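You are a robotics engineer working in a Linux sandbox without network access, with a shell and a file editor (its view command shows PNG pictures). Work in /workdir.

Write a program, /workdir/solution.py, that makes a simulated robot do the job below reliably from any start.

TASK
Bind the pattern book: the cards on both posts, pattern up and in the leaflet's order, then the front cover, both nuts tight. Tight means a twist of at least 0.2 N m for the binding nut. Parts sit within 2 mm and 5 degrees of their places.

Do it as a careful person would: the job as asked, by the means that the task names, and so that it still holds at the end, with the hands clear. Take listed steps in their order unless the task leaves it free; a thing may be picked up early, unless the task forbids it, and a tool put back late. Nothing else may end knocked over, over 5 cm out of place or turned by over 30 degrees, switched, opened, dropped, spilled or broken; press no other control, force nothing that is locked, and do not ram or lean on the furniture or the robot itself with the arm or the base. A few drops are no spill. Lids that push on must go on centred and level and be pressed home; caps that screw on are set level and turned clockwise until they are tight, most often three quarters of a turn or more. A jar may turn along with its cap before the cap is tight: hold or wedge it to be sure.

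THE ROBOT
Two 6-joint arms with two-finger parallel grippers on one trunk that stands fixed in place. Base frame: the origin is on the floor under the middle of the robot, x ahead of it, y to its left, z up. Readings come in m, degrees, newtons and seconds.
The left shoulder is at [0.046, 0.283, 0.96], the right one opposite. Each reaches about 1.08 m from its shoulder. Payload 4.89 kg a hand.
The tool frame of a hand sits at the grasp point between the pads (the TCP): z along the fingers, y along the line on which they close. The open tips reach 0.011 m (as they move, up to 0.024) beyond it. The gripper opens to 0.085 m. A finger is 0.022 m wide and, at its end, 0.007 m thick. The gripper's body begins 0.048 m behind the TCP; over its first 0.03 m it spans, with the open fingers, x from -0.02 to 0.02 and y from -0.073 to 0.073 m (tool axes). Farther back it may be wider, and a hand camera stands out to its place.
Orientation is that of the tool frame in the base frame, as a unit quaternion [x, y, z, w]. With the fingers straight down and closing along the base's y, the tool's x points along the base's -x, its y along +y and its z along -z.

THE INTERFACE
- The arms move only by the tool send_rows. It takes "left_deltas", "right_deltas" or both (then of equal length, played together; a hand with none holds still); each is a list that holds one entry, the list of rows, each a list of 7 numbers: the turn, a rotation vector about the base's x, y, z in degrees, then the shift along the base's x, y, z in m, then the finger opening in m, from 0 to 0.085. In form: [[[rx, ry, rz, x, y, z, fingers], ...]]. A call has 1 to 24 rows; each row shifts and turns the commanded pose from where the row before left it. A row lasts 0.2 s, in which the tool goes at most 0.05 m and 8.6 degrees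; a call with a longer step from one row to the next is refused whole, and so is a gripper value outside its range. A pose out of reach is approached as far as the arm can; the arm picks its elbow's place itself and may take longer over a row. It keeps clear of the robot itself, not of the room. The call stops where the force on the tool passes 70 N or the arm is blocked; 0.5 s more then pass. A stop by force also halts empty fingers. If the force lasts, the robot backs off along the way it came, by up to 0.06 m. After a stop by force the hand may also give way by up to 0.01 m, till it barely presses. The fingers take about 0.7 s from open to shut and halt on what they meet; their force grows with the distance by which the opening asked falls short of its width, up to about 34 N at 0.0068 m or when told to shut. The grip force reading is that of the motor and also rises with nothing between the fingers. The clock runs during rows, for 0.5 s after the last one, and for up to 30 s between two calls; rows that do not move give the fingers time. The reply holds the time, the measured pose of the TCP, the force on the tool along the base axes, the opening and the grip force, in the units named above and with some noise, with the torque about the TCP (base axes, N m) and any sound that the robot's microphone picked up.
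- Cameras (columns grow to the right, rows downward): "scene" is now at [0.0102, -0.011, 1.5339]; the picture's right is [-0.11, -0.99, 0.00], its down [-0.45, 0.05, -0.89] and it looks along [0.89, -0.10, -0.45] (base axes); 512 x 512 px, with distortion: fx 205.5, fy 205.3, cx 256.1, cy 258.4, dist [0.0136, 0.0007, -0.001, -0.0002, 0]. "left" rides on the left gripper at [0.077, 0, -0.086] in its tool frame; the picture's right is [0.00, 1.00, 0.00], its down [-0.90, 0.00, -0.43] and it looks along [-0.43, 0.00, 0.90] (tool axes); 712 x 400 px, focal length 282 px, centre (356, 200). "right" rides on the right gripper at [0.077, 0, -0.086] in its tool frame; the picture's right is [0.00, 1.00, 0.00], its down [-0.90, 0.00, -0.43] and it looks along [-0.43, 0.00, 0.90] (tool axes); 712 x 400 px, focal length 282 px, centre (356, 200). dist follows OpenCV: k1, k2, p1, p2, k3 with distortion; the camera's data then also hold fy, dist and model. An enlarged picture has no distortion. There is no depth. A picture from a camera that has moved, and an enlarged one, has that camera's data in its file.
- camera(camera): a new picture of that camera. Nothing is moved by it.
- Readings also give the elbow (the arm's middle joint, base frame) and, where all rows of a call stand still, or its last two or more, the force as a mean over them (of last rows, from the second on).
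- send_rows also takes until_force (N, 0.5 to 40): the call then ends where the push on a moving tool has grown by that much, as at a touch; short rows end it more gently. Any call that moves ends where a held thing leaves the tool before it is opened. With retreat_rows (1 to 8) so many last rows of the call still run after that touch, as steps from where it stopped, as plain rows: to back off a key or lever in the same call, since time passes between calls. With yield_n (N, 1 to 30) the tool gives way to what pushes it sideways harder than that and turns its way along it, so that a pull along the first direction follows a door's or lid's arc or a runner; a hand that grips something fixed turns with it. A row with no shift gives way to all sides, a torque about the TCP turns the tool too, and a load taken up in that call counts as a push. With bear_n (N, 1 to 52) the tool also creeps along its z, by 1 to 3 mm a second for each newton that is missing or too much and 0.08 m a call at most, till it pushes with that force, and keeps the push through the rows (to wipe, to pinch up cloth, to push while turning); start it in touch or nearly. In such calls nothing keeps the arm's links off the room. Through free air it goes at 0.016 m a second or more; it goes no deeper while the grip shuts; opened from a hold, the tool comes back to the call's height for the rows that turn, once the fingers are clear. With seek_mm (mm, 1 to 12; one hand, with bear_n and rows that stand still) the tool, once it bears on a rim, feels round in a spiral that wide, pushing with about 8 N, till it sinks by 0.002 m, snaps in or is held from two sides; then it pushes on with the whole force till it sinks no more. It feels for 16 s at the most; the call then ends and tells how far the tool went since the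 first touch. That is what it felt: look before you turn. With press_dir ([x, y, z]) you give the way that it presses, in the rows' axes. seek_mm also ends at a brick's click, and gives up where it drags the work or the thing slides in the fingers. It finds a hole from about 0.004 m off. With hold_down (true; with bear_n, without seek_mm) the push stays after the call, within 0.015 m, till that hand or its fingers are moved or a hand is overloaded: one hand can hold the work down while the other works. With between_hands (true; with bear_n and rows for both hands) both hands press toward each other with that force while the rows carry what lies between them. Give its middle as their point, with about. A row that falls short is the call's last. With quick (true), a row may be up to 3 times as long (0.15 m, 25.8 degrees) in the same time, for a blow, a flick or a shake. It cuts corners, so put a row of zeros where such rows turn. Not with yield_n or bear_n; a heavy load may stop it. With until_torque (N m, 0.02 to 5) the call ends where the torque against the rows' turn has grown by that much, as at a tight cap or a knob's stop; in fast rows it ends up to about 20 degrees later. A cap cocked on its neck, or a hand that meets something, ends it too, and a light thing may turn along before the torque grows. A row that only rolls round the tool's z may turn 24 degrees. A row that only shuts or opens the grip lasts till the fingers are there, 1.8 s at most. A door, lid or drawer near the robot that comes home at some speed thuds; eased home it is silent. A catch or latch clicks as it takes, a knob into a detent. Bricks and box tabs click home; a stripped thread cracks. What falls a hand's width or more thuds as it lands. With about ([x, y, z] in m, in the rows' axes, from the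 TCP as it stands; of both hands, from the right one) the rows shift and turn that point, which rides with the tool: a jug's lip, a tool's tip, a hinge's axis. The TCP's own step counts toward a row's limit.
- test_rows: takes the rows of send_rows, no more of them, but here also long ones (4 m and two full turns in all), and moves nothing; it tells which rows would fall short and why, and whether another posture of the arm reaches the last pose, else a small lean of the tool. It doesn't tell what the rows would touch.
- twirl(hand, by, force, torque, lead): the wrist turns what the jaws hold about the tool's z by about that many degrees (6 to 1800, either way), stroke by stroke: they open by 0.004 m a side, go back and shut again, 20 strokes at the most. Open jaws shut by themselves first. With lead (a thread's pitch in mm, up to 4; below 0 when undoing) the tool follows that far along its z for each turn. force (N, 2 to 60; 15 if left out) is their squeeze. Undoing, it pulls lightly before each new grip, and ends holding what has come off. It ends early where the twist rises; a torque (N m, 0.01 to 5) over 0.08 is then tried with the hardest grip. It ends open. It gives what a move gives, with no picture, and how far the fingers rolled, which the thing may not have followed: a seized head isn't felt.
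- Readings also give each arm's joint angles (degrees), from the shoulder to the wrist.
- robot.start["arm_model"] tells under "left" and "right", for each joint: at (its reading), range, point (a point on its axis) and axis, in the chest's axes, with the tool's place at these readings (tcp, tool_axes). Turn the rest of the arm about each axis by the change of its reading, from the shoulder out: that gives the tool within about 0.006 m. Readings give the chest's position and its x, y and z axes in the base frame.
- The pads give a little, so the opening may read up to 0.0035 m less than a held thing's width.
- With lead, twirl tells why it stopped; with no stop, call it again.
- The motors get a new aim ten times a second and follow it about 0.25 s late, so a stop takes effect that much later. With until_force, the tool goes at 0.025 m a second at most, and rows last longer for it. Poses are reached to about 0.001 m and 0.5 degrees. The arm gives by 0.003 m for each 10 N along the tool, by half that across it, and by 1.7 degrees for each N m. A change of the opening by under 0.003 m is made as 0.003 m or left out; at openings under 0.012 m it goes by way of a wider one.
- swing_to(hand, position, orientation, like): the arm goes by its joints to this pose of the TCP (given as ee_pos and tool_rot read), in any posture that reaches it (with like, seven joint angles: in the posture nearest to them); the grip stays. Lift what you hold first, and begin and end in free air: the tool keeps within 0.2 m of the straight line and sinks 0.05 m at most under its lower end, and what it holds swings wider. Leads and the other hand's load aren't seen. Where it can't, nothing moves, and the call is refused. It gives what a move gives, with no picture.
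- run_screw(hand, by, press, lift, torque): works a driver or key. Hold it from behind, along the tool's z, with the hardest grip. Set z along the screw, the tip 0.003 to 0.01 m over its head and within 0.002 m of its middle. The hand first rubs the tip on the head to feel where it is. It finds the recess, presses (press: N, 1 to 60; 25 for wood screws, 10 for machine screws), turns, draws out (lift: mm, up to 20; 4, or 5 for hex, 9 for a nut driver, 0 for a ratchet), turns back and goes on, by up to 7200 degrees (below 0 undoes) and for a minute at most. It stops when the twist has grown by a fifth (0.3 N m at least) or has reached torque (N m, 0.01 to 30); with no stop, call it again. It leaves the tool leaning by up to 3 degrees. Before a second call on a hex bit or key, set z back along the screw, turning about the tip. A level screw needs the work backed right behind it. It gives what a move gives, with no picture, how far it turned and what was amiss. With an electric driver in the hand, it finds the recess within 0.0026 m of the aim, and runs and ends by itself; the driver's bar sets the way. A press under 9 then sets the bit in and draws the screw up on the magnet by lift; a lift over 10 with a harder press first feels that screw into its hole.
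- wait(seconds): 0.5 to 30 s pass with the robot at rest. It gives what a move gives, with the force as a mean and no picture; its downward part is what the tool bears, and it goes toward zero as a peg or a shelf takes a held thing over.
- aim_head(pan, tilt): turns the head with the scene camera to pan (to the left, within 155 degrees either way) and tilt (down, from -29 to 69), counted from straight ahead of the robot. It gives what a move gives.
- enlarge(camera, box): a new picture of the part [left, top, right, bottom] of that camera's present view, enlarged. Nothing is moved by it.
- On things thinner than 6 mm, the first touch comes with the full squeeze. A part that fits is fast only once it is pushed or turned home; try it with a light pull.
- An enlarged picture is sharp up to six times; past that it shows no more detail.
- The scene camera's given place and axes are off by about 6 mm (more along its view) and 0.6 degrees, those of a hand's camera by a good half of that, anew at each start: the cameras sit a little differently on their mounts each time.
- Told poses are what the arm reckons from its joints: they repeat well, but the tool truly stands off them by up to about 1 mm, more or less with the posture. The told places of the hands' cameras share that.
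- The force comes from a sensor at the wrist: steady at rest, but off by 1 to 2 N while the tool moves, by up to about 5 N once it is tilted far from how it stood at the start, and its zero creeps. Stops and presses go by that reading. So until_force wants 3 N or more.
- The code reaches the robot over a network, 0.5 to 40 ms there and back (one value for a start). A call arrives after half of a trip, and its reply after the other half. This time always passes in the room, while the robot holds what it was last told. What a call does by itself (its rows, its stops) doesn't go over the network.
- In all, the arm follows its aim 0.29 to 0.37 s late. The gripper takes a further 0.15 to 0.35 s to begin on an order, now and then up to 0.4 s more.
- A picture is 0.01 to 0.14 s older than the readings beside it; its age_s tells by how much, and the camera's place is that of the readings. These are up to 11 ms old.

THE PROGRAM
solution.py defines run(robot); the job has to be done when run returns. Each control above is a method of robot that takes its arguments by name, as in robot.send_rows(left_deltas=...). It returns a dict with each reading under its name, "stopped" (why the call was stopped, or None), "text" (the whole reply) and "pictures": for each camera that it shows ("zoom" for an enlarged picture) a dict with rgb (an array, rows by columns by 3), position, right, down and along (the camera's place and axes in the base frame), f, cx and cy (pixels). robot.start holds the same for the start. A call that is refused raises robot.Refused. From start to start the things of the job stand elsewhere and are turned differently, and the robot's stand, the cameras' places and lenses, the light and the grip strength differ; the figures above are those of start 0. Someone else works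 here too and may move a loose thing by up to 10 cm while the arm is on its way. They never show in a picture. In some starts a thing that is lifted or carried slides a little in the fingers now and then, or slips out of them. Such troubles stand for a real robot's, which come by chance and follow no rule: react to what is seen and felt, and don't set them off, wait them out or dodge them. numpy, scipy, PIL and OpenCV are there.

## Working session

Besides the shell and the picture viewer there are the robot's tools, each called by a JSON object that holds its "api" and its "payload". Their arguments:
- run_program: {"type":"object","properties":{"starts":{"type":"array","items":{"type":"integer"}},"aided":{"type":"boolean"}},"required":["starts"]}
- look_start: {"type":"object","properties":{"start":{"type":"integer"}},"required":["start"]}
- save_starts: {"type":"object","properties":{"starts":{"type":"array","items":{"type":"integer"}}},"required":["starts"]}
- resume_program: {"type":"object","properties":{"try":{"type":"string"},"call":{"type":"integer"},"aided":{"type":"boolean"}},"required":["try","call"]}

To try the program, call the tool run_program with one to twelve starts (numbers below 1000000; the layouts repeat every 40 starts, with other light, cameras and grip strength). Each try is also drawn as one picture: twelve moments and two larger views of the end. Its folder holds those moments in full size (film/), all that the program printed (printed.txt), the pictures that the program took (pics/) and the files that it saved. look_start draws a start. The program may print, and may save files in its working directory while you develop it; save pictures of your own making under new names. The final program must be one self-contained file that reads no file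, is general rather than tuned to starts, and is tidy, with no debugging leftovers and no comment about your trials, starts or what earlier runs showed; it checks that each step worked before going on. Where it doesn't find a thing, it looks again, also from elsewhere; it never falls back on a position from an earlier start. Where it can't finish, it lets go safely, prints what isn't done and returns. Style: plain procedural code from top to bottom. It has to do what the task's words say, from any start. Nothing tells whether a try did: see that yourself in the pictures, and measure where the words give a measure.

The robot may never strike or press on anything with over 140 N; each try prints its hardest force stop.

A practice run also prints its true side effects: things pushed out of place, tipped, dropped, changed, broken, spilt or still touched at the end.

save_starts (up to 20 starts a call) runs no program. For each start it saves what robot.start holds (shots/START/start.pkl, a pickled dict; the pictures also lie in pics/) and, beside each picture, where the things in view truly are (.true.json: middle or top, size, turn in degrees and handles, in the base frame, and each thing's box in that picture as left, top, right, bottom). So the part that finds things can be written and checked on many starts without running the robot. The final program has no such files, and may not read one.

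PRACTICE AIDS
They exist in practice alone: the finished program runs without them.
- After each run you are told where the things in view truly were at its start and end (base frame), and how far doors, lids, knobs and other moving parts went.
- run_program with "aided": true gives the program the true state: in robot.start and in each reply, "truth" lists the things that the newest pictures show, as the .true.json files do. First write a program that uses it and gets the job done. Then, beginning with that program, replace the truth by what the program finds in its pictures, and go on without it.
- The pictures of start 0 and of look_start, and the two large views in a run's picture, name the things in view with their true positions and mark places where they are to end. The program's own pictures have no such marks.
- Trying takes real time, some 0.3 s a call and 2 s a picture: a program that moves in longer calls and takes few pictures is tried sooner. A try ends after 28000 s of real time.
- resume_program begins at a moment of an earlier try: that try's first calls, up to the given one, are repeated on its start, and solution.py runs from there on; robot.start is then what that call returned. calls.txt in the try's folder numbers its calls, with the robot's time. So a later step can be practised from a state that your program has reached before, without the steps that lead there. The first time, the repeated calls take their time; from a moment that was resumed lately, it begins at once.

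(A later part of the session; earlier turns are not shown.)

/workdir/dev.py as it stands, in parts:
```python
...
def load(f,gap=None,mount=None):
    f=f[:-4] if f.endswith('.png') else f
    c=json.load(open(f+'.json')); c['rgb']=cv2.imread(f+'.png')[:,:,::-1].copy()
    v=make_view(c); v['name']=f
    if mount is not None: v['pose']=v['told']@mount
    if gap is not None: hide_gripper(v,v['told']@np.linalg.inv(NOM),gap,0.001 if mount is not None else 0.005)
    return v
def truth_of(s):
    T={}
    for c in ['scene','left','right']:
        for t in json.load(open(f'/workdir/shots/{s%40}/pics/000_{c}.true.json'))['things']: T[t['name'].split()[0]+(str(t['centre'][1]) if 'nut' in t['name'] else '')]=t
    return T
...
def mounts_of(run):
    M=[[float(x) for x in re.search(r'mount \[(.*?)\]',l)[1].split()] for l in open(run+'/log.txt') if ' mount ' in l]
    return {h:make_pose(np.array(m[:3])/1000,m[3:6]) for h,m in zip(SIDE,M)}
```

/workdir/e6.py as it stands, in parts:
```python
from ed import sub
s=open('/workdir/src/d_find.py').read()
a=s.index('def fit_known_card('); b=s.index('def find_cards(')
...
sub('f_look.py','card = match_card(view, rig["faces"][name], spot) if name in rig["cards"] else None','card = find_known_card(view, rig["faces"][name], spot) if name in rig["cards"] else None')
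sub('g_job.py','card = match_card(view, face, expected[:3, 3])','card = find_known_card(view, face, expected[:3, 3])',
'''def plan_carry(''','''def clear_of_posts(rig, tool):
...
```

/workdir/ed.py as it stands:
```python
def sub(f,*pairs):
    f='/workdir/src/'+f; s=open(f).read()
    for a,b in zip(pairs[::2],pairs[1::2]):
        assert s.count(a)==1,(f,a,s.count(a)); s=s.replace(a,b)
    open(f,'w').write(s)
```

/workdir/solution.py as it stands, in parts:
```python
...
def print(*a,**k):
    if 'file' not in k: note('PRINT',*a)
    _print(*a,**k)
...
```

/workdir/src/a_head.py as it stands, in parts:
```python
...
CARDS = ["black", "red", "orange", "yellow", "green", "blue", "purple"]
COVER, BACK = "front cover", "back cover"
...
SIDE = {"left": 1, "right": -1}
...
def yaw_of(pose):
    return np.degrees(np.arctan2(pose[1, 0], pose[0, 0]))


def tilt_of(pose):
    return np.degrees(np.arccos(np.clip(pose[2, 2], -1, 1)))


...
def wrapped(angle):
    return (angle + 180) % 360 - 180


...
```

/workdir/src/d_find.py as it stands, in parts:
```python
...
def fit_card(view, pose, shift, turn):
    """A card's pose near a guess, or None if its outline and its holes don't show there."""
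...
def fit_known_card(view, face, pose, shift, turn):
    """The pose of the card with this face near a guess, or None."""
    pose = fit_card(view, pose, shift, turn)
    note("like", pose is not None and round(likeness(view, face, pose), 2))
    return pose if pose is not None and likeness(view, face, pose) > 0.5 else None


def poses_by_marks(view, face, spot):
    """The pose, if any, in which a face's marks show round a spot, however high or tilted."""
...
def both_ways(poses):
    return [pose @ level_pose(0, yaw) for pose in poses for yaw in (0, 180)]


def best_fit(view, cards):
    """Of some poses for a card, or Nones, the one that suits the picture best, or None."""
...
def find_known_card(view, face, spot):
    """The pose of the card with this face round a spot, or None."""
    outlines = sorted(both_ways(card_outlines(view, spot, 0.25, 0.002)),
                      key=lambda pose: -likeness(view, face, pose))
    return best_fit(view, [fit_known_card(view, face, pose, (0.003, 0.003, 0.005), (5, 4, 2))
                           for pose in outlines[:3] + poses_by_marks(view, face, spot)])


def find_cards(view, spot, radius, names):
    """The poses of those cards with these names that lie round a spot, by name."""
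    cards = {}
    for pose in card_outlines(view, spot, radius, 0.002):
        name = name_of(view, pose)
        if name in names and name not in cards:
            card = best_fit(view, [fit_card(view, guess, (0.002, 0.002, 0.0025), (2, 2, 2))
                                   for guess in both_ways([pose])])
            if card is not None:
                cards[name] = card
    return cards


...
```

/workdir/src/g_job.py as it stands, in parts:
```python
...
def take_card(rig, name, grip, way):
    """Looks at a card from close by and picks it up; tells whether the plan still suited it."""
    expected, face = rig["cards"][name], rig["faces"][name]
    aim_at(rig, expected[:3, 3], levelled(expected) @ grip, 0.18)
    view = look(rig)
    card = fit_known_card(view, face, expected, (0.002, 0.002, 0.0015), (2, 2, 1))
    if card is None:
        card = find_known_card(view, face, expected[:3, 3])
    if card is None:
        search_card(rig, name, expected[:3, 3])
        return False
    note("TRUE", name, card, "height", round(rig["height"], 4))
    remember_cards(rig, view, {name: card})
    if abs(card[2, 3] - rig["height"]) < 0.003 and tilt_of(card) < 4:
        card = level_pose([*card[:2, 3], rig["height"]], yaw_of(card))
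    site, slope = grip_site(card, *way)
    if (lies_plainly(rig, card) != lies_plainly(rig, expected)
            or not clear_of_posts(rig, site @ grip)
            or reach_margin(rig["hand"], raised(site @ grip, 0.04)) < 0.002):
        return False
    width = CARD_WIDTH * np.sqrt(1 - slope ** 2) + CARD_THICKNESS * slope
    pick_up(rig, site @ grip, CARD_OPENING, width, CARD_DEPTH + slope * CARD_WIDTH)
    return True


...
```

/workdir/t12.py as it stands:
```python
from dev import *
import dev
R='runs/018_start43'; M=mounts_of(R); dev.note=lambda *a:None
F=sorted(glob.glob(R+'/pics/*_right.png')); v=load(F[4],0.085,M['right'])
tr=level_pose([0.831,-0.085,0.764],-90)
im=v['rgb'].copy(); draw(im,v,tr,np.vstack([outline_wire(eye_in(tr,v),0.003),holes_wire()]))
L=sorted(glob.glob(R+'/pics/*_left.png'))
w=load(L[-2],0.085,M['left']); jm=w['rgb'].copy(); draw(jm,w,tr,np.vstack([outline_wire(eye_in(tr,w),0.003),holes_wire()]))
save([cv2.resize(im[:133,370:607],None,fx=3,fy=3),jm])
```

View /workdir/pics/m.png

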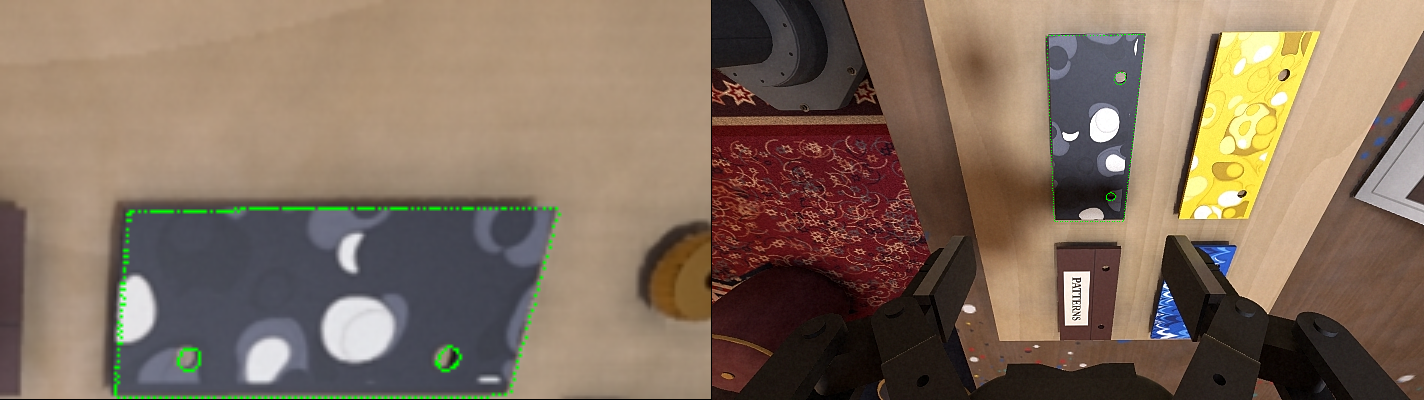

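```bash
cd /workdir && cat > e7.py <<'EOF'
from ed import sub
sub('d_find.py',
'''    return best_fit(view, [fit_known_card(view, face, pose, (0.003, 0.003, 0.005), (5, 4, 2))
                           for pose in outlines[:3] + poses_by_marks(view, face, spot)])
''','''    level = [fit_known_card(view, face, pose, (0.002, 0.002, 0.003), (1, 1, 2))
             for pose in outlines[:3]]
    tilted = [fit_known_card(view, face, pose, (0.003, 0.003, 0.005), (5, 4, 2))
              for pose in outlines[:1] + poses_by_marks(view, face, spot)]
    return best_fit(view, level + tilted)
''',
'''        if name in names and name not in cards:
            card = best_fit(view, [fit_card(view, guess, (0.002, 0.002, 0.0025), (2, 2, 2))
                                   for guess in both_ways([pose])])
            if card is not None:
                cards[name] = card
''','''        for height, tilt in ((0.0005, 0.5), (0.004, 3)):
            if name in names and name not in cards:
                card = best_fit(view, [fit_card(view, guess, (0.002, 0.002, height), (tilt, tilt, 2))
                                       for guess in both_ways([pose])])
                if card is not None:
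                    cards[name] = card
''')
sub('g_job.py','card = find_known_card(view, face, expected[:3, 3])','card = find_known_card(view, face, np.array([*expected[:2, 3], rig["height"]]))')
EOF
python3 e7.py; cat > t13.py <<'EOF'
from dev import *
import dev,sys
dev.note=lambda *a:None
E=[]
for R in sorted(glob.glob('runs/015_*')+glob.glob('runs/018_*')):
    s=int(R[-2:]); T=truth_of(s); M=mounts_of(R); c=np.array(T['black']['centre'])+[0.05,0.165,0]
    H=[float(l.split()[-1]) for l in open(R+'/log.txt') if re.search(r'\d height \S+$',l)]
    out=[]; n=0
    for h,z in zip(SIDE,H):
        v=load(sorted(glob.glob(R+f'/pics/*_{h}.png'))[4],0.085,M[h])
        for k,p in find_cards(v,[c[0],c[1]+SIDE[h]*0.2,z],0.3,CARDS+[COVER]).items():
            t=T[k.split()[0]]; e=(p[:3,3]-t['centre']-[0,0,t['size'][2]/2])*1000; n+=1; E.append(np.r_[e,wrapped(yaw_of(p)+90),tilt_of(p)])
            if np.abs(e).max()>3 or abs(E[-1][3])>2 or tilt_of(p)>3: out.append(f"{k} {E[-1].round(1)}")
    print(R[-11:],n,*out)
print(np.std(E,0),np.mean(E,0))
EOF
python3 t13.py; sed -i 's/print(find_known_card.*//' t12.py
```

```text
015_start42 8 black [-0.7 -2.   3.4 -0.2  1.2]
015_start43 8 black [-1.4 -2.1  3.2 -0.3  1.5]
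015_start44 8
015_start46 8
015_start47 8
015_start48 8
015_start49 8
015_start50 8
015_start53 8
015_start54 8
015_start55 5
015_start57 8
018_start43 8
018_start55 7 black [ 0.9 -1.8  3.5 -0.2  1.3]
018_start62 8
018_start67 8
018_start73 8 black [-0.2 -2.3  3.5 -0.3  1.6]
018_start74 8
018_start75 8 black [-1.3 -0.4  3.5 -0.3  0.8]
018_start76 8
[0.7618 1.0011 1.1734 0.2054 0.3064] [-0.1149 -0.1837  0.4709  0.0395  0.4903]
```

```bash
cd /workdir && ls && wc -l src/*.py && cat build.py && cat faulttail.txt && cat devtail.txt
```

```text
build.py
dev.py
devtail.txt
e1.py
e2.py
e3.py
e4.py
e5.py
e6.py
e7.py
ed.py
elb.txt
exp.py
exp_aided.py
faulttail.txt
kin.py
lg.sh
lib0.py
meas.py
mont.py
pics
runs
shots
solution.py
src
src_bak1
start0
t1.py
t10.py
t11.py
t12.py
t13.py
t2.py
t3.py
t4.py
t5.py
t6.py
t7.py
t8.py
t9.py
  106 src/a_head.py
  121 src/b_views.py
  162 src/c_fit.py
  200 src/d_find.py
  192 src/e_move.py
  140 src/f_look.py
  426 src/g_job.py
 1347 total
import glob,sys,re
s=''.join(open(f).read() for f in sorted(glob.glob('/workdir/src/[a-z]_*.py')))
if 'final' in sys.argv: s=''.join(l for l in s.splitlines(True) if not l.lstrip().startswith('note('))
else: s+=open('/workdir/devtail.txt').read()
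if 'fault' in sys.argv: s+=f"SEED={sys.argv[2]}; RATE={sys.argv[3]}\n"+open('/workdir/faulttail.txt').read()
open('/workdir/solution.py','w').write(s); compile(s,'s','exec'); print(len(s.splitlines()),'lines')
_send=send; _F={}
def send(rig, rows, **o):
    rng=_F.setdefault('rng',np.random.default_rng(int(rig['robot'].start['pictures']['scene']['rgb'].sum())+SEED))
    way=np.linalg.norm(np.array(rows)[:,3:6],axis=1)
    if rig['taken'] is not None and holds(rig) and 'until_torque' not in o and rng.random()<min(0.3,RATE*way.sum()**0.5)*(way.sum()>0.005) and _F.get('n',0)<5:
        _F['n']=_F.get('n',0)+1
        k=rng.integers(max(1,len(rows)-1)); gap=rig['gap']; wide=sensed(rig,'finger_gap')+0.008
        if k and _send(rig,rows[:k],**o): return True
        _send(rig,[[*r[:6],wide] for r in rows[k:k+2]]+[still_row(wide)]); _send(rig,[still_row(gap)])
        r=rig['robot'].camera(camera=rig['hand'])
        note('INJECTED at',tool_of(rig)[:3,3].round(3),[(t['name'][:6],t['centre'],t['yaw'],t['tilt']) for t in r.get('truth',[]) if (('card' in t['name'] or 'front' in t['name']) and gap>0.04 or 'nut' in t['name'] and gap<0.04) and np.linalg.norm(np.array(t['centre'][:2])-tool_of(rig)[:2,3])<0.08][-2:])
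        rig['reading']['stopped']='injected drop'; return True
    return _send(rig,rows,**o)


_LOG=open('log.txt','w'); _S={'n':0,'t':0,'truth':None}
np.set_printoptions(precision=4,suppress=True,linewidth=200)
def note(*a):
    a=list(a)
    if a and isinstance(a[0],str) and a[0].startswith('TRUE'):
        i=[k for k,x in enumerate(a) if isinstance(x,np.ndarray) and x.shape==(4,4)][0]; p=a[i]; a[i]=''
        if _S['truth']:
            T=[t for t in _S['truth'] if any(w in t['name'] for w in ('card','cover','nut'))]
            top=lambda t: np.array(t['centre'])+[0,0,t['size'][2]/2]
            if 'aligned' in a[0]:
                t=max(T,key=lambda t:t['centre'][2]); b=[x for x in T if 'back' in x['name']]
                a[i]=f"{t['name'][:6]} {t['centre']} {t['yaw']} {t['tilt']} back {[(x['centre'],x['yaw']) for x in b]}"
            else:
                t=min(T,key=lambda t:np.linalg.norm(top(t)-p[:3,3]))
                a[i]=f"{t['name'][:6]} err {((p[:3,3]-top(t))*1000).round(1)} yaw {wrapped(yaw_of(p)-t['yaw']):.1f} tilt {tilt_of(p):.1f}/{t['tilt']}"
    print(f"{_S['n']:4d} {_S['t']:6.1f}",*a,file=_LOG,flush=True)
class _Spy:
    def __init__(s,r): s.r=r; s.start=r.start; s.Refused=r.Refused; _S['truth']=r.start.get('truth')
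    def __getattr__(s,k):
        def f(**kw):
            r=getattr(s.r,k)(**kw); _S['n']+=1; _S['t']=r.get('time',_S['t'])
            if r.get('truth'): _S['truth']=r['truth']
            if r.get('stopped') and 'until' not in ''.join(kw): note('STOP',r['stopped'])
            x=r['text'].split('head pan')[-1]
            if 'sound' in x or 'heard' in x or 'microphone' in x: note('SOUND',x[-150:].replace('\n',' '))
            return r
        return f
_run=run; _print=print
def print(*a,**k):
    if 'file' not in k: note('PRINT',*a)
    _print(*a,**k)
def run(robot):
    _run(_Spy(robot))
    print('time',_S['t'])
```

```bash
cd /workdir && cat src/a_head.py src/b_views.py src/c_fit.py
```

```text
"""Binds the pattern book: the cards in the leaflet's order, the front cover, two tight nuts.

Lengths are in m and angles in degrees. A pose is a 4 x 4 matrix in the base frame.
A card's frame lies in the middle of its top face, x along it and y toward its holes.
A nut's frame lies in the middle of its top face.
"""
import itertools

import cv2
import numpy as np
from scipy.optimize import least_squares, linear_sum_assignment
from scipy.spatial.transform import Rotation

# The parts of the kit.
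CARD_LENGTH, CARD_WIDTH = 0.130, 0.056
CARD_THICKNESS, COVER_THICKNESS = 0.003, 0.004
HOLES = np.array([[-0.042, 0.016, 0.0], [0.042, 0.016, 0.0]])
HOLE_RADIUS = 0.0035
POST_HEIGHT, POST_RADIUS = 0.040, 0.00275
POST_TIP_HEIGHT, POST_TIP_RADIUS = 0.003, 0.00125
BOARD_LENGTH, BOARD_WIDTH, RAIL_HEIGHT = 0.82, 0.30, 0.008
NUT_WIDTH, NUT_HEIGHT, KNURL_HEIGHT = 0.0255, 0.015, 0.010
NUT_FACE_RADIUS, BORE_RADIUS, PITCH = 0.012, 0.0033, 0.001
JIG_LENGTH, JIG_WIDTH = 0.155, 0.080
CARDS = ["black", "red", "orange", "yellow", "green", "blue", "purple"]
COVER, BACK = "front cover", "back cover"

# Hue, saturation and value of each thing in a light that gives the board its plain colour.
BOARD_RGB = np.array([0.8, 0.65, 0.48])
COLOURS = {"black": (0, 0.03, 0.3), "red": (0, 0.68, 0.85), "orange": (25, 0.76, 1.0),
           "yellow": (50, 0.7, 1.0), "green": (117, 0.45, 0.6), "blue": (220, 0.62, 0.72),
           "purple": (275, 0.58, 0.69), COVER: (12, 0.37, 0.45), "board": (32, 0.4, 0.8)}
STACK_HEIGHT = len(CARDS) * CARD_THICKNESS + COVER_THICKNESS

# The robot and its grips. A held thing is squeezed by asking for less than its width.
WIDE_OPEN, CARD_OPENING, NUT_OPENING = 0.085, 0.066, 0.038
SQUEEZE, FINGER_WIDTH, CARD_DEPTH, NUT_DEPTH = 0.004, 0.022, 0.009, 0.012
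FULL_TWIST, LEAST_TWIST = 0.30, 0.23
OTHER_GRIPS = [(along, share) for share in (1, 0, 0.5) for along in (0.035, 0, -0.035)]
NUDGES = np.array([[0, 0, 0], [0, 1, 0], [0, -1, 0], [1, 0, 0], [-1, 0, 0]]) * 0.0018
SIDE = {"left": 1, "right": -1}
UP = np.array([0.0, 0.0, 1.0])


class Unfinished(Exception):
    """A step of the job can't be done."""


# ---------------------------------------------------------------- poses

def make_pose(position=(0, 0, 0), turn=(0, 0, 0)):
    pose = np.eye(4)
    pose[:3, :3] = Rotation.from_rotvec(turn, degrees=True).as_matrix()
    pose[:3, 3] = position
    return pose


def level_pose(position, yaw):
    return make_pose(position, (0, 0, yaw))


def shifted(pose, shift):
    return make_pose(shift) @ pose


def raised(pose, height):
    return shifted(pose, height * UP)


def levelled(pose):
    return level_pose(pose[:3, 3], yaw_of(pose))


def carried(pose, points):
    return np.asarray(points) @ pose[:3, :3].T + pose[:3, 3]


def yaw_of(pose):
    return np.degrees(np.arctan2(pose[1, 0], pose[0, 0]))


def tilt_of(pose):
    return np.degrees(np.arccos(np.clip(pose[2, 2], -1, 1)))


def turn_between(start, end):
    return Rotation.from_matrix(end[:3, :3] @ start[:3, :3].T).as_rotvec(degrees=True)


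def distance(a, b):
    return np.linalg.norm(a[:3, 3] - b[:3, 3])


def wrapped(angle):
    return (angle + 180) % 360 - 180


def thickness_of(name):
    return COVER_THICKNESS if name == COVER else CARD_THICKNESS


def tip_reach(gap):
    """How far the finger tips stand out beyond the TCP; they swing on an arc."""
    return np.sqrt(0.0572 ** 2 - (gap / 2 - 0.006) ** 2) - 0.0329


# ---------------------------------------------------------------- pictures

def make_view(picture):
    """A picture without distortion, its camera's pose and a mask of the usable pixels."""
    rgb = np.ascontiguousarray(picture["rgb"], dtype=np.uint8)
    lens = np.array([[picture["f"], 0, picture["cx"]],
                     [0, picture.get("fy", picture["f"]), picture["cy"]], [0, 0, 1.0]])
    lens[:2, 2] -= 0.5
    if picture.get("dist") is not None:
        rgb = cv2.undistort(rgb, lens, np.asarray(picture["dist"], float))
    axes = np.column_stack([picture["right"], picture["down"], picture["along"]])
    told = make_pose(picture["position"], Rotation.from_matrix(axes).as_rotvec(degrees=True))
    return {"rgb": rgb, "lens": lens, "told": told, "pose": told, "edges": {},
            "free": np.ones(rgb.shape[:2], np.uint8)}


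def project(view, points):
    local = (np.asarray(points) - view["pose"][:3, 3]) @ view["pose"][:3, :3]
    flat = local[..., :2] / np.maximum(local[..., 2:], 1e-4)
    return flat * np.diag(view["lens"])[:2] + view["lens"][:2, 2]


def rays_of(view, pixels):
    flat = (np.asarray(pixels, float) - view["lens"][:2, 2]) / np.diag(view["lens"])[:2]
    rays = np.concatenate([flat, np.ones_like(flat[..., :1])], axis=-1) @ view["pose"][:3, :3].T
    return rays / np.linalg.norm(rays, axis=-1, keepdims=True)


def hide_box(view, frame, xs, ys, zs):
    """Marks the pixels that a box, given in a frame, covers."""
    corners = project(view, carried(frame, list(itertools.product(xs, ys, zs))))
    hull = cv2.convexHull(np.clip(corners, -2e4, 2e4).astype(np.int32))
    cv2.fillConvexPoly(view["free"], hull, 0)


def hide_gripper(view, tool, gap, margin):
    tip, half = tip_reach(gap) + margin, gap / 2 - margin
    wide = 0.011 + margin
    hide_box(view, tool, (-0.02, 0.02 + margin), (-0.07, 0.07), (-0.06, -0.048 + margin))
    for side in (1, -1):
        hide_box(view, tool, (-wide, wide), (side * half, side * (half + 0.010 + 2 * margin)),
                 (tip - 0.04, tip))
        hide_box(view, tool, (-0.02, 0.015 + margin), (side * half, side * (half + 0.04)),
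                 (-0.06, tip - 0.032))
        hide_box(view, tool, (-0.02, 0.02 + margin), (side * (half - 0.008), side * (half + 0.012)),
                 (-0.06, tip - 0.042))


def sample(image, pixels):
    """Interpolated values of an image at a two-dimensional array of pixels; 0 outside it."""
    return cv2.remap(image, np.clip(pixels, -9, 9e3).astype(np.float32), None, cv2.INTER_LINEAR)


def plan_view(view, frame, half_x, half_y, step):
    """The x-y plane of a frame as seen from above: colours, usable pixels, pixels' frame."""
    grid = frame @ make_pose((-half_x, half_y, 0)) @ np.diag([step, -step, 1, 1])
    warp = view["lens"] @ (np.linalg.inv(view["pose"]) @ grid)[:3, [0, 1, 3]]
    size = round(2 * half_x / step) + 1, round(2 * half_y / step) + 1
    flags = cv2.INTER_LINEAR | cv2.WARP_INVERSE_MAP
    rgb = cv2.warpPerspective(view["rgb"], warp, size, flags=flags)
    free = cv2.warpPerspective(view["free"] * 255, warp, size, flags=flags) == 255
    return rgb, free.astype(np.uint8), grid


def marks_in(view, frame, half_x, half_y):
    """Telling marks on the x-y plane of a frame: their places, and what they look like."""
    rgb, free, grid = plan_view(view, frame, half_x, half_y, 0.0006)
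    keys, looks = cv2.SIFT_create(contrastThreshold=0.02).detectAndCompute(
        cv2.cvtColor(rgb, cv2.COLOR_RGB2GRAY), cv2.erode(free, np.ones((15, 15), np.uint8)))
    return carried(grid, np.reshape([(*key.pt, 0) for key in keys], (-1, 3))), looks


def paired_marks(looks, other_looks, ratio):
    """Pairs of numbers of the marks that are clearly more alike than any others."""
    if looks is None or other_looks is None or len(other_looks) < 2:
        return []
    return [(best.queryIdx, best.trainIdx)
            for best, second in cv2.BFMatcher().knnMatch(looks, other_looks, k=2)
            if best.distance < ratio * second.distance]


def fit_camera_mount(views, spot):
    """How a hand camera truly sits, from marks seen in several views of the cards at a spot.

    Returns the correction to its told pose and the height of the cards, or None."""
    marks = []
    for view in views:
        places, looks = marks_in(view, make_pose(spot), 0.10, 0.20)
        local = rays_of(view, project(view, places)) @ view["pose"][:3, :3]
        marks.append({"told": view["told"], "places": places, "local": local, "looks": looks})
    pairs = [(a["told"], a["local"][i], b["told"], b["local"][j])
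             for a, b in itertools.combinations(marks, 2)
             for i, j in paired_marks(a["looks"], b["looks"], 0.7)
             if np.linalg.norm(a["places"][i] - b["places"][j]) < 0.06]
    if len(pairs) < 80:
        return None
    told_a, local_a, told_b, local_b = map(np.array, zip(*pairs))

    def on_plane(cameras, local, height):
        rays = np.einsum("nij,nj->ni", cameras[:, :3, :3], local)
        ranges = (height - cameras[:, 2, 3]) / rays[:, 2]
        return cameras[:, :2, 3] + rays[:, :2] * ranges[:, None], ranges

    def misses(change):
        """How far apart the two sightings of each mark lie, in mm at a range of 0.25 m."""
        mount, height = make_pose(change[:3] / 1000, change[3:6]), spot[2] + change[6] / 1000
        a, range_a = on_plane(told_a @ mount, local_a, height)
        b, range_b = on_plane(told_b @ mount, local_b, height)
        return (a - b) * 500 / (range_a + range_b)[:, None]

    change, prior = np.zeros(7), np.array([0.05, 0.05, 0.05, 0.5, 0.5, 0.5, 0])
    for scale in (8.0, 2.0, 0.5):
        change = least_squares(lambda c: np.r_[misses(c).ravel(), c * prior], change,
                               loss="cauchy", f_scale=scale).x
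    good = np.linalg.norm(misses(change), axis=1) < 1.2
    note("mount", change.round(2), good.sum(), len(good), np.median(np.linalg.norm(misses(change), axis=1)).round(2))
    if good.sum() < max(60, 0.3 * len(good)):
        return None
    return make_pose(change[:3] / 1000, change[3:6]), spot[2] + change[6] / 1000




# ---------------------------------------------------------------- fitting shapes to edges
# A wire is an array of rows: a point on an edge of a part, the edge's direction, a weight.

def line_wire(start, end, weight=1.0, spacing=0.002):
    way = np.subtract(end, start)
    count = max(2, int(np.linalg.norm(way) / spacing))
    points = start + np.outer((np.arange(count) + 0.5) / count, way)
    return np.c_[points, np.tile([*way / np.linalg.norm(way), weight], (count, 1))]


def arc_wire(centre, radius, count, weight=1.0, middle=0.0, span=360):
    angles = np.radians(middle + span * ((np.arange(count) + 0.5) / count - 0.5))
    outward = np.c_[np.cos(angles), np.sin(angles), np.zeros(count)]
    return np.c_[centre + radius * outward, np.cross(UP, outward), np.full(count, weight)]


def eye_in(pose, view):
    return carried(np.linalg.inv(pose), view["pose"][:3, 3])


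def outline_wire(eye, thickness):
    corners = np.array([[1, 1, 0], [-1, 1, 0], [-1, -1, 0], [1, -1, 0]]) * [
        CARD_LENGTH / 2, CARD_WIDTH / 2, 0]
    wires = []
    for start, end in zip(corners, np.roll(corners, -1, axis=0)):
        wires.append(line_wire(start, end))
        middle = (start + end) / 2
        if (eye - middle) @ middle > 0:
            wires.append(line_wire(start - thickness * UP, end - thickness * UP, 0.4))
    return np.vstack(wires)


def holes_wire():
    return np.vstack([arc_wire(hole, HOLE_RADIUS, 24, 2.0) for hole in HOLES])


def posts_wire(eye, feet, covered):
    """The posts in the back cover's frame, above the height up to which they are covered."""
    wires = []
    for foot in feet:
        toward = (eye - foot) * [1, 1, 0]
        across = np.cross(UP, toward) / np.linalg.norm(toward)
        tip, shoulder = foot + POST_HEIGHT * UP, foot + (POST_HEIGHT - POST_TIP_HEIGHT) * UP
        for side in (across, -across):
            wires.append(line_wire(foot + covered * UP + side * POST_RADIUS,
                                   shoulder + side * POST_RADIUS, spacing=0.001))
            wires.append(line_wire(shoulder + side * POST_RADIUS, tip + side * POST_TIP_RADIUS,
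                                   spacing=0.0005))
        wires.append(arc_wire(tip, POST_TIP_RADIUS, 16))
    return np.vstack(wires)


def nut_wire(eye):
    toward = np.degrees(np.arctan2(eye[1], eye[0]))
    return np.vstack([arc_wire(0, NUT_FACE_RADIUS, 64), arc_wire(0, BORE_RADIUS, 32),
                      arc_wire(-KNURL_HEIGHT * UP, NUT_WIDTH / 2, 20, 0.3, toward, 140)])


def edge_field(view, blur):
    """The products xx, xy and yy of the colours' gradients, evened out for shade."""
    if blur not in view["edges"]:
        rgb = view["rgb"].astype(np.float32)
        light = cv2.blur(rgb.max(axis=2), (25, 25))[..., None] + 30
        smooth = cv2.GaussianBlur(rgb, (0, 0), blur)
        gx = cv2.Sobel(smooth, -1, 1, 0, scale=blur / 3) / light
        gy = cv2.Sobel(smooth, -1, 0, 1, scale=blur / 3) / light
        view["edges"][blur] = np.dstack([(gx * gx).sum(2), (gx * gy).sum(2), (gy * gy).sum(2)])
    return view["edges"][blur]


def edge_strengths(view, poses, wire, blur):
    """The contrast across each point of a wire at each pose, and the weights of those in view."""
    points = wire[:, :3] @ poses[:, :3, :3].transpose(0, 2, 1) + poses[:, None, :3, 3]
    pixels = project(view, points)
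    along = project(view, carried(poses[0], wire[:, :3] + 1e-4 * wire[:, 3:6])) - pixels[0]
    x, y = (along / np.linalg.norm(along, axis=1, keepdims=True)).T
    xx, xy, yy = sample(edge_field(view, blur), pixels).transpose(2, 0, 1)
    across = np.sqrt(np.abs(xx * y * y - 2 * xy * x * y + yy * x * x))
    lengthwise = np.sqrt(np.abs(xx * x * x + 2 * xy * x * y + yy * y * y))
    return np.maximum(across - lengthwise, 0), wire[:, 6] * sample(view["free"], pixels[:1])[0]


def edge_support(view, pose, wire):
    """The share of a wire that lies on edges, of what is in view (a quarter at least)."""
    strengths, weights = edge_strengths(view, pose[None], wire, 1)
    return np.minimum(strengths[0] / 0.12, 1) @ weights / max(weights.sum(), wire[:, 6].sum() / 4)


def fit_wire(view, pose, wire, shift, turn=(0, 0, 0), rounds=14):
    """Moves a pose till its wire lies on the picture's edges, by a narrowing random search.

    Shift and turn tell, along the pose's own axes, about how far off it may be."""
    random = np.random.default_rng(0)
    doubt = np.r_[shift, turn] + 1e-9
    mean, spread = np.zeros(6), np.eye(6)

    def poses_at(changes):
        moves = np.tile(np.eye(4), (len(changes), 1, 1))
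        moves[:, :3, :3] = Rotation.from_rotvec(changes[:, 3:] * doubt[3:], True).as_matrix()
        moves[:, :3, 3] = changes[:, :3] * doubt[:3]
        return pose @ moves

    for done in range(rounds):
        changes = random.multivariate_normal(mean, spread, 300 if done else 1200)
        changes[0] = mean
        poses = poses_at(changes)
        scatter = project(view, poses[:, :3, 3]).std(axis=0).max()
        blur = 1 if scatter < 3 else 2 if scatter < 8 else 4
        strengths, weights = edge_strengths(view, poses, wire, blur)
        scores = np.sqrt(strengths + 0.01) @ weights / max(weights.sum(), 1)
        best = changes[np.argsort(0.001 * (changes ** 2).sum(axis=1) - scores)[:25]]
        spread = 0.2 * spread + 0.8 * np.cov(best.T)
        mean = best.mean(axis=0)
    return poses_at(mean[None])[0]


def tones_of(rgb):
    """Lightness and two colour differences, which count for more than light and shade."""
    opposed = np.array([[0.4, 0.4, 0.4], [1.6, -1.6, 0], [0.8, 0.8, -1.6]])
    return cv2.blur(cv2.transform(np.log(rgb + np.float32(30)), opposed), (3, 3))


def clearest(found, apart, count):
    kept = []
    for contrast, place, yaw in sorted(found, key=lambda entry: -entry[0]):
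        if len(kept) < count and all(np.linalg.norm(place - pose[:3, 3]) > apart for pose in kept):
            kept.append(level_pose(place, yaw))
    return kept


def card_outlines(view, spot, radius, step):
    """Poses of level card-sized rectangles round a spot, the clearest first."""
    length, width = round(CARD_LENGTH / step / 2), round(CARD_WIDTH / step / 2)
    found = []
    for yaw in range(-178, 0, 4):
        rgb, free, grid = plan_view(view, level_pose(spot, yaw), radius, radius, step)
        tones, faintness = tones_of(rgb), 0
        for axis, half, span in ((0, width, (2 * length - 1, 1)), (1, length, (1, 2 * width - 1))):
            steps = cv2.blur(np.roll(tones, 1, axis) - np.roll(tones, -1, axis), span)
            faint = 1 / np.sqrt(cv2.transform(steps * steps, np.ones((1, 3))) + 1e-6)
            faintness = faintness + np.roll(faint, half, axis) + np.roll(faint, -half, axis)
        whole = np.ones((2 * width + 3, 2 * length + 3), np.uint8)
        contrast = cv2.erode(free, whole, borderValue=0) * 4 / faintness
        peaks = (contrast == cv2.dilate(contrast, np.ones((width, width)))) & (contrast > 0.15)
        found += [(contrast[row, column], carried(grid, (column, row, 0)), yaw)
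                  for row, column in np.argwhere(peaks)]
    return clearest(found, 0.035, 20)


def nut_outlines(view, spot, radius, step):
    """Poses of nut-sized patches round a spot that are yellower than their surroundings."""
    rgb, free, grid = plan_view(view, make_pose(spot), radius, radius, step)
    half = round(0.022 / step)
    apart = np.hypot(*np.mgrid[-half:half + 1, -half:half + 1]) * step
    face, around = (apart > 0.005) & (apart < 0.012), (apart > 0.016) & (apart < 0.022)
    contrast = cv2.filter2D(tones_of(rgb)[..., 2], -1, face / face.sum() - around / around.sum())
    contrast *= cv2.erode(free, face.astype(np.uint8))
    peaks = (contrast == cv2.dilate(contrast, np.ones((half, half)))) & (contrast > 0.15)
    return clearest([(contrast[row, column], carried(grid, (column, row, 0)), 0)
                     for row, column in np.argwhere(peaks)], 0.02, 12)
```

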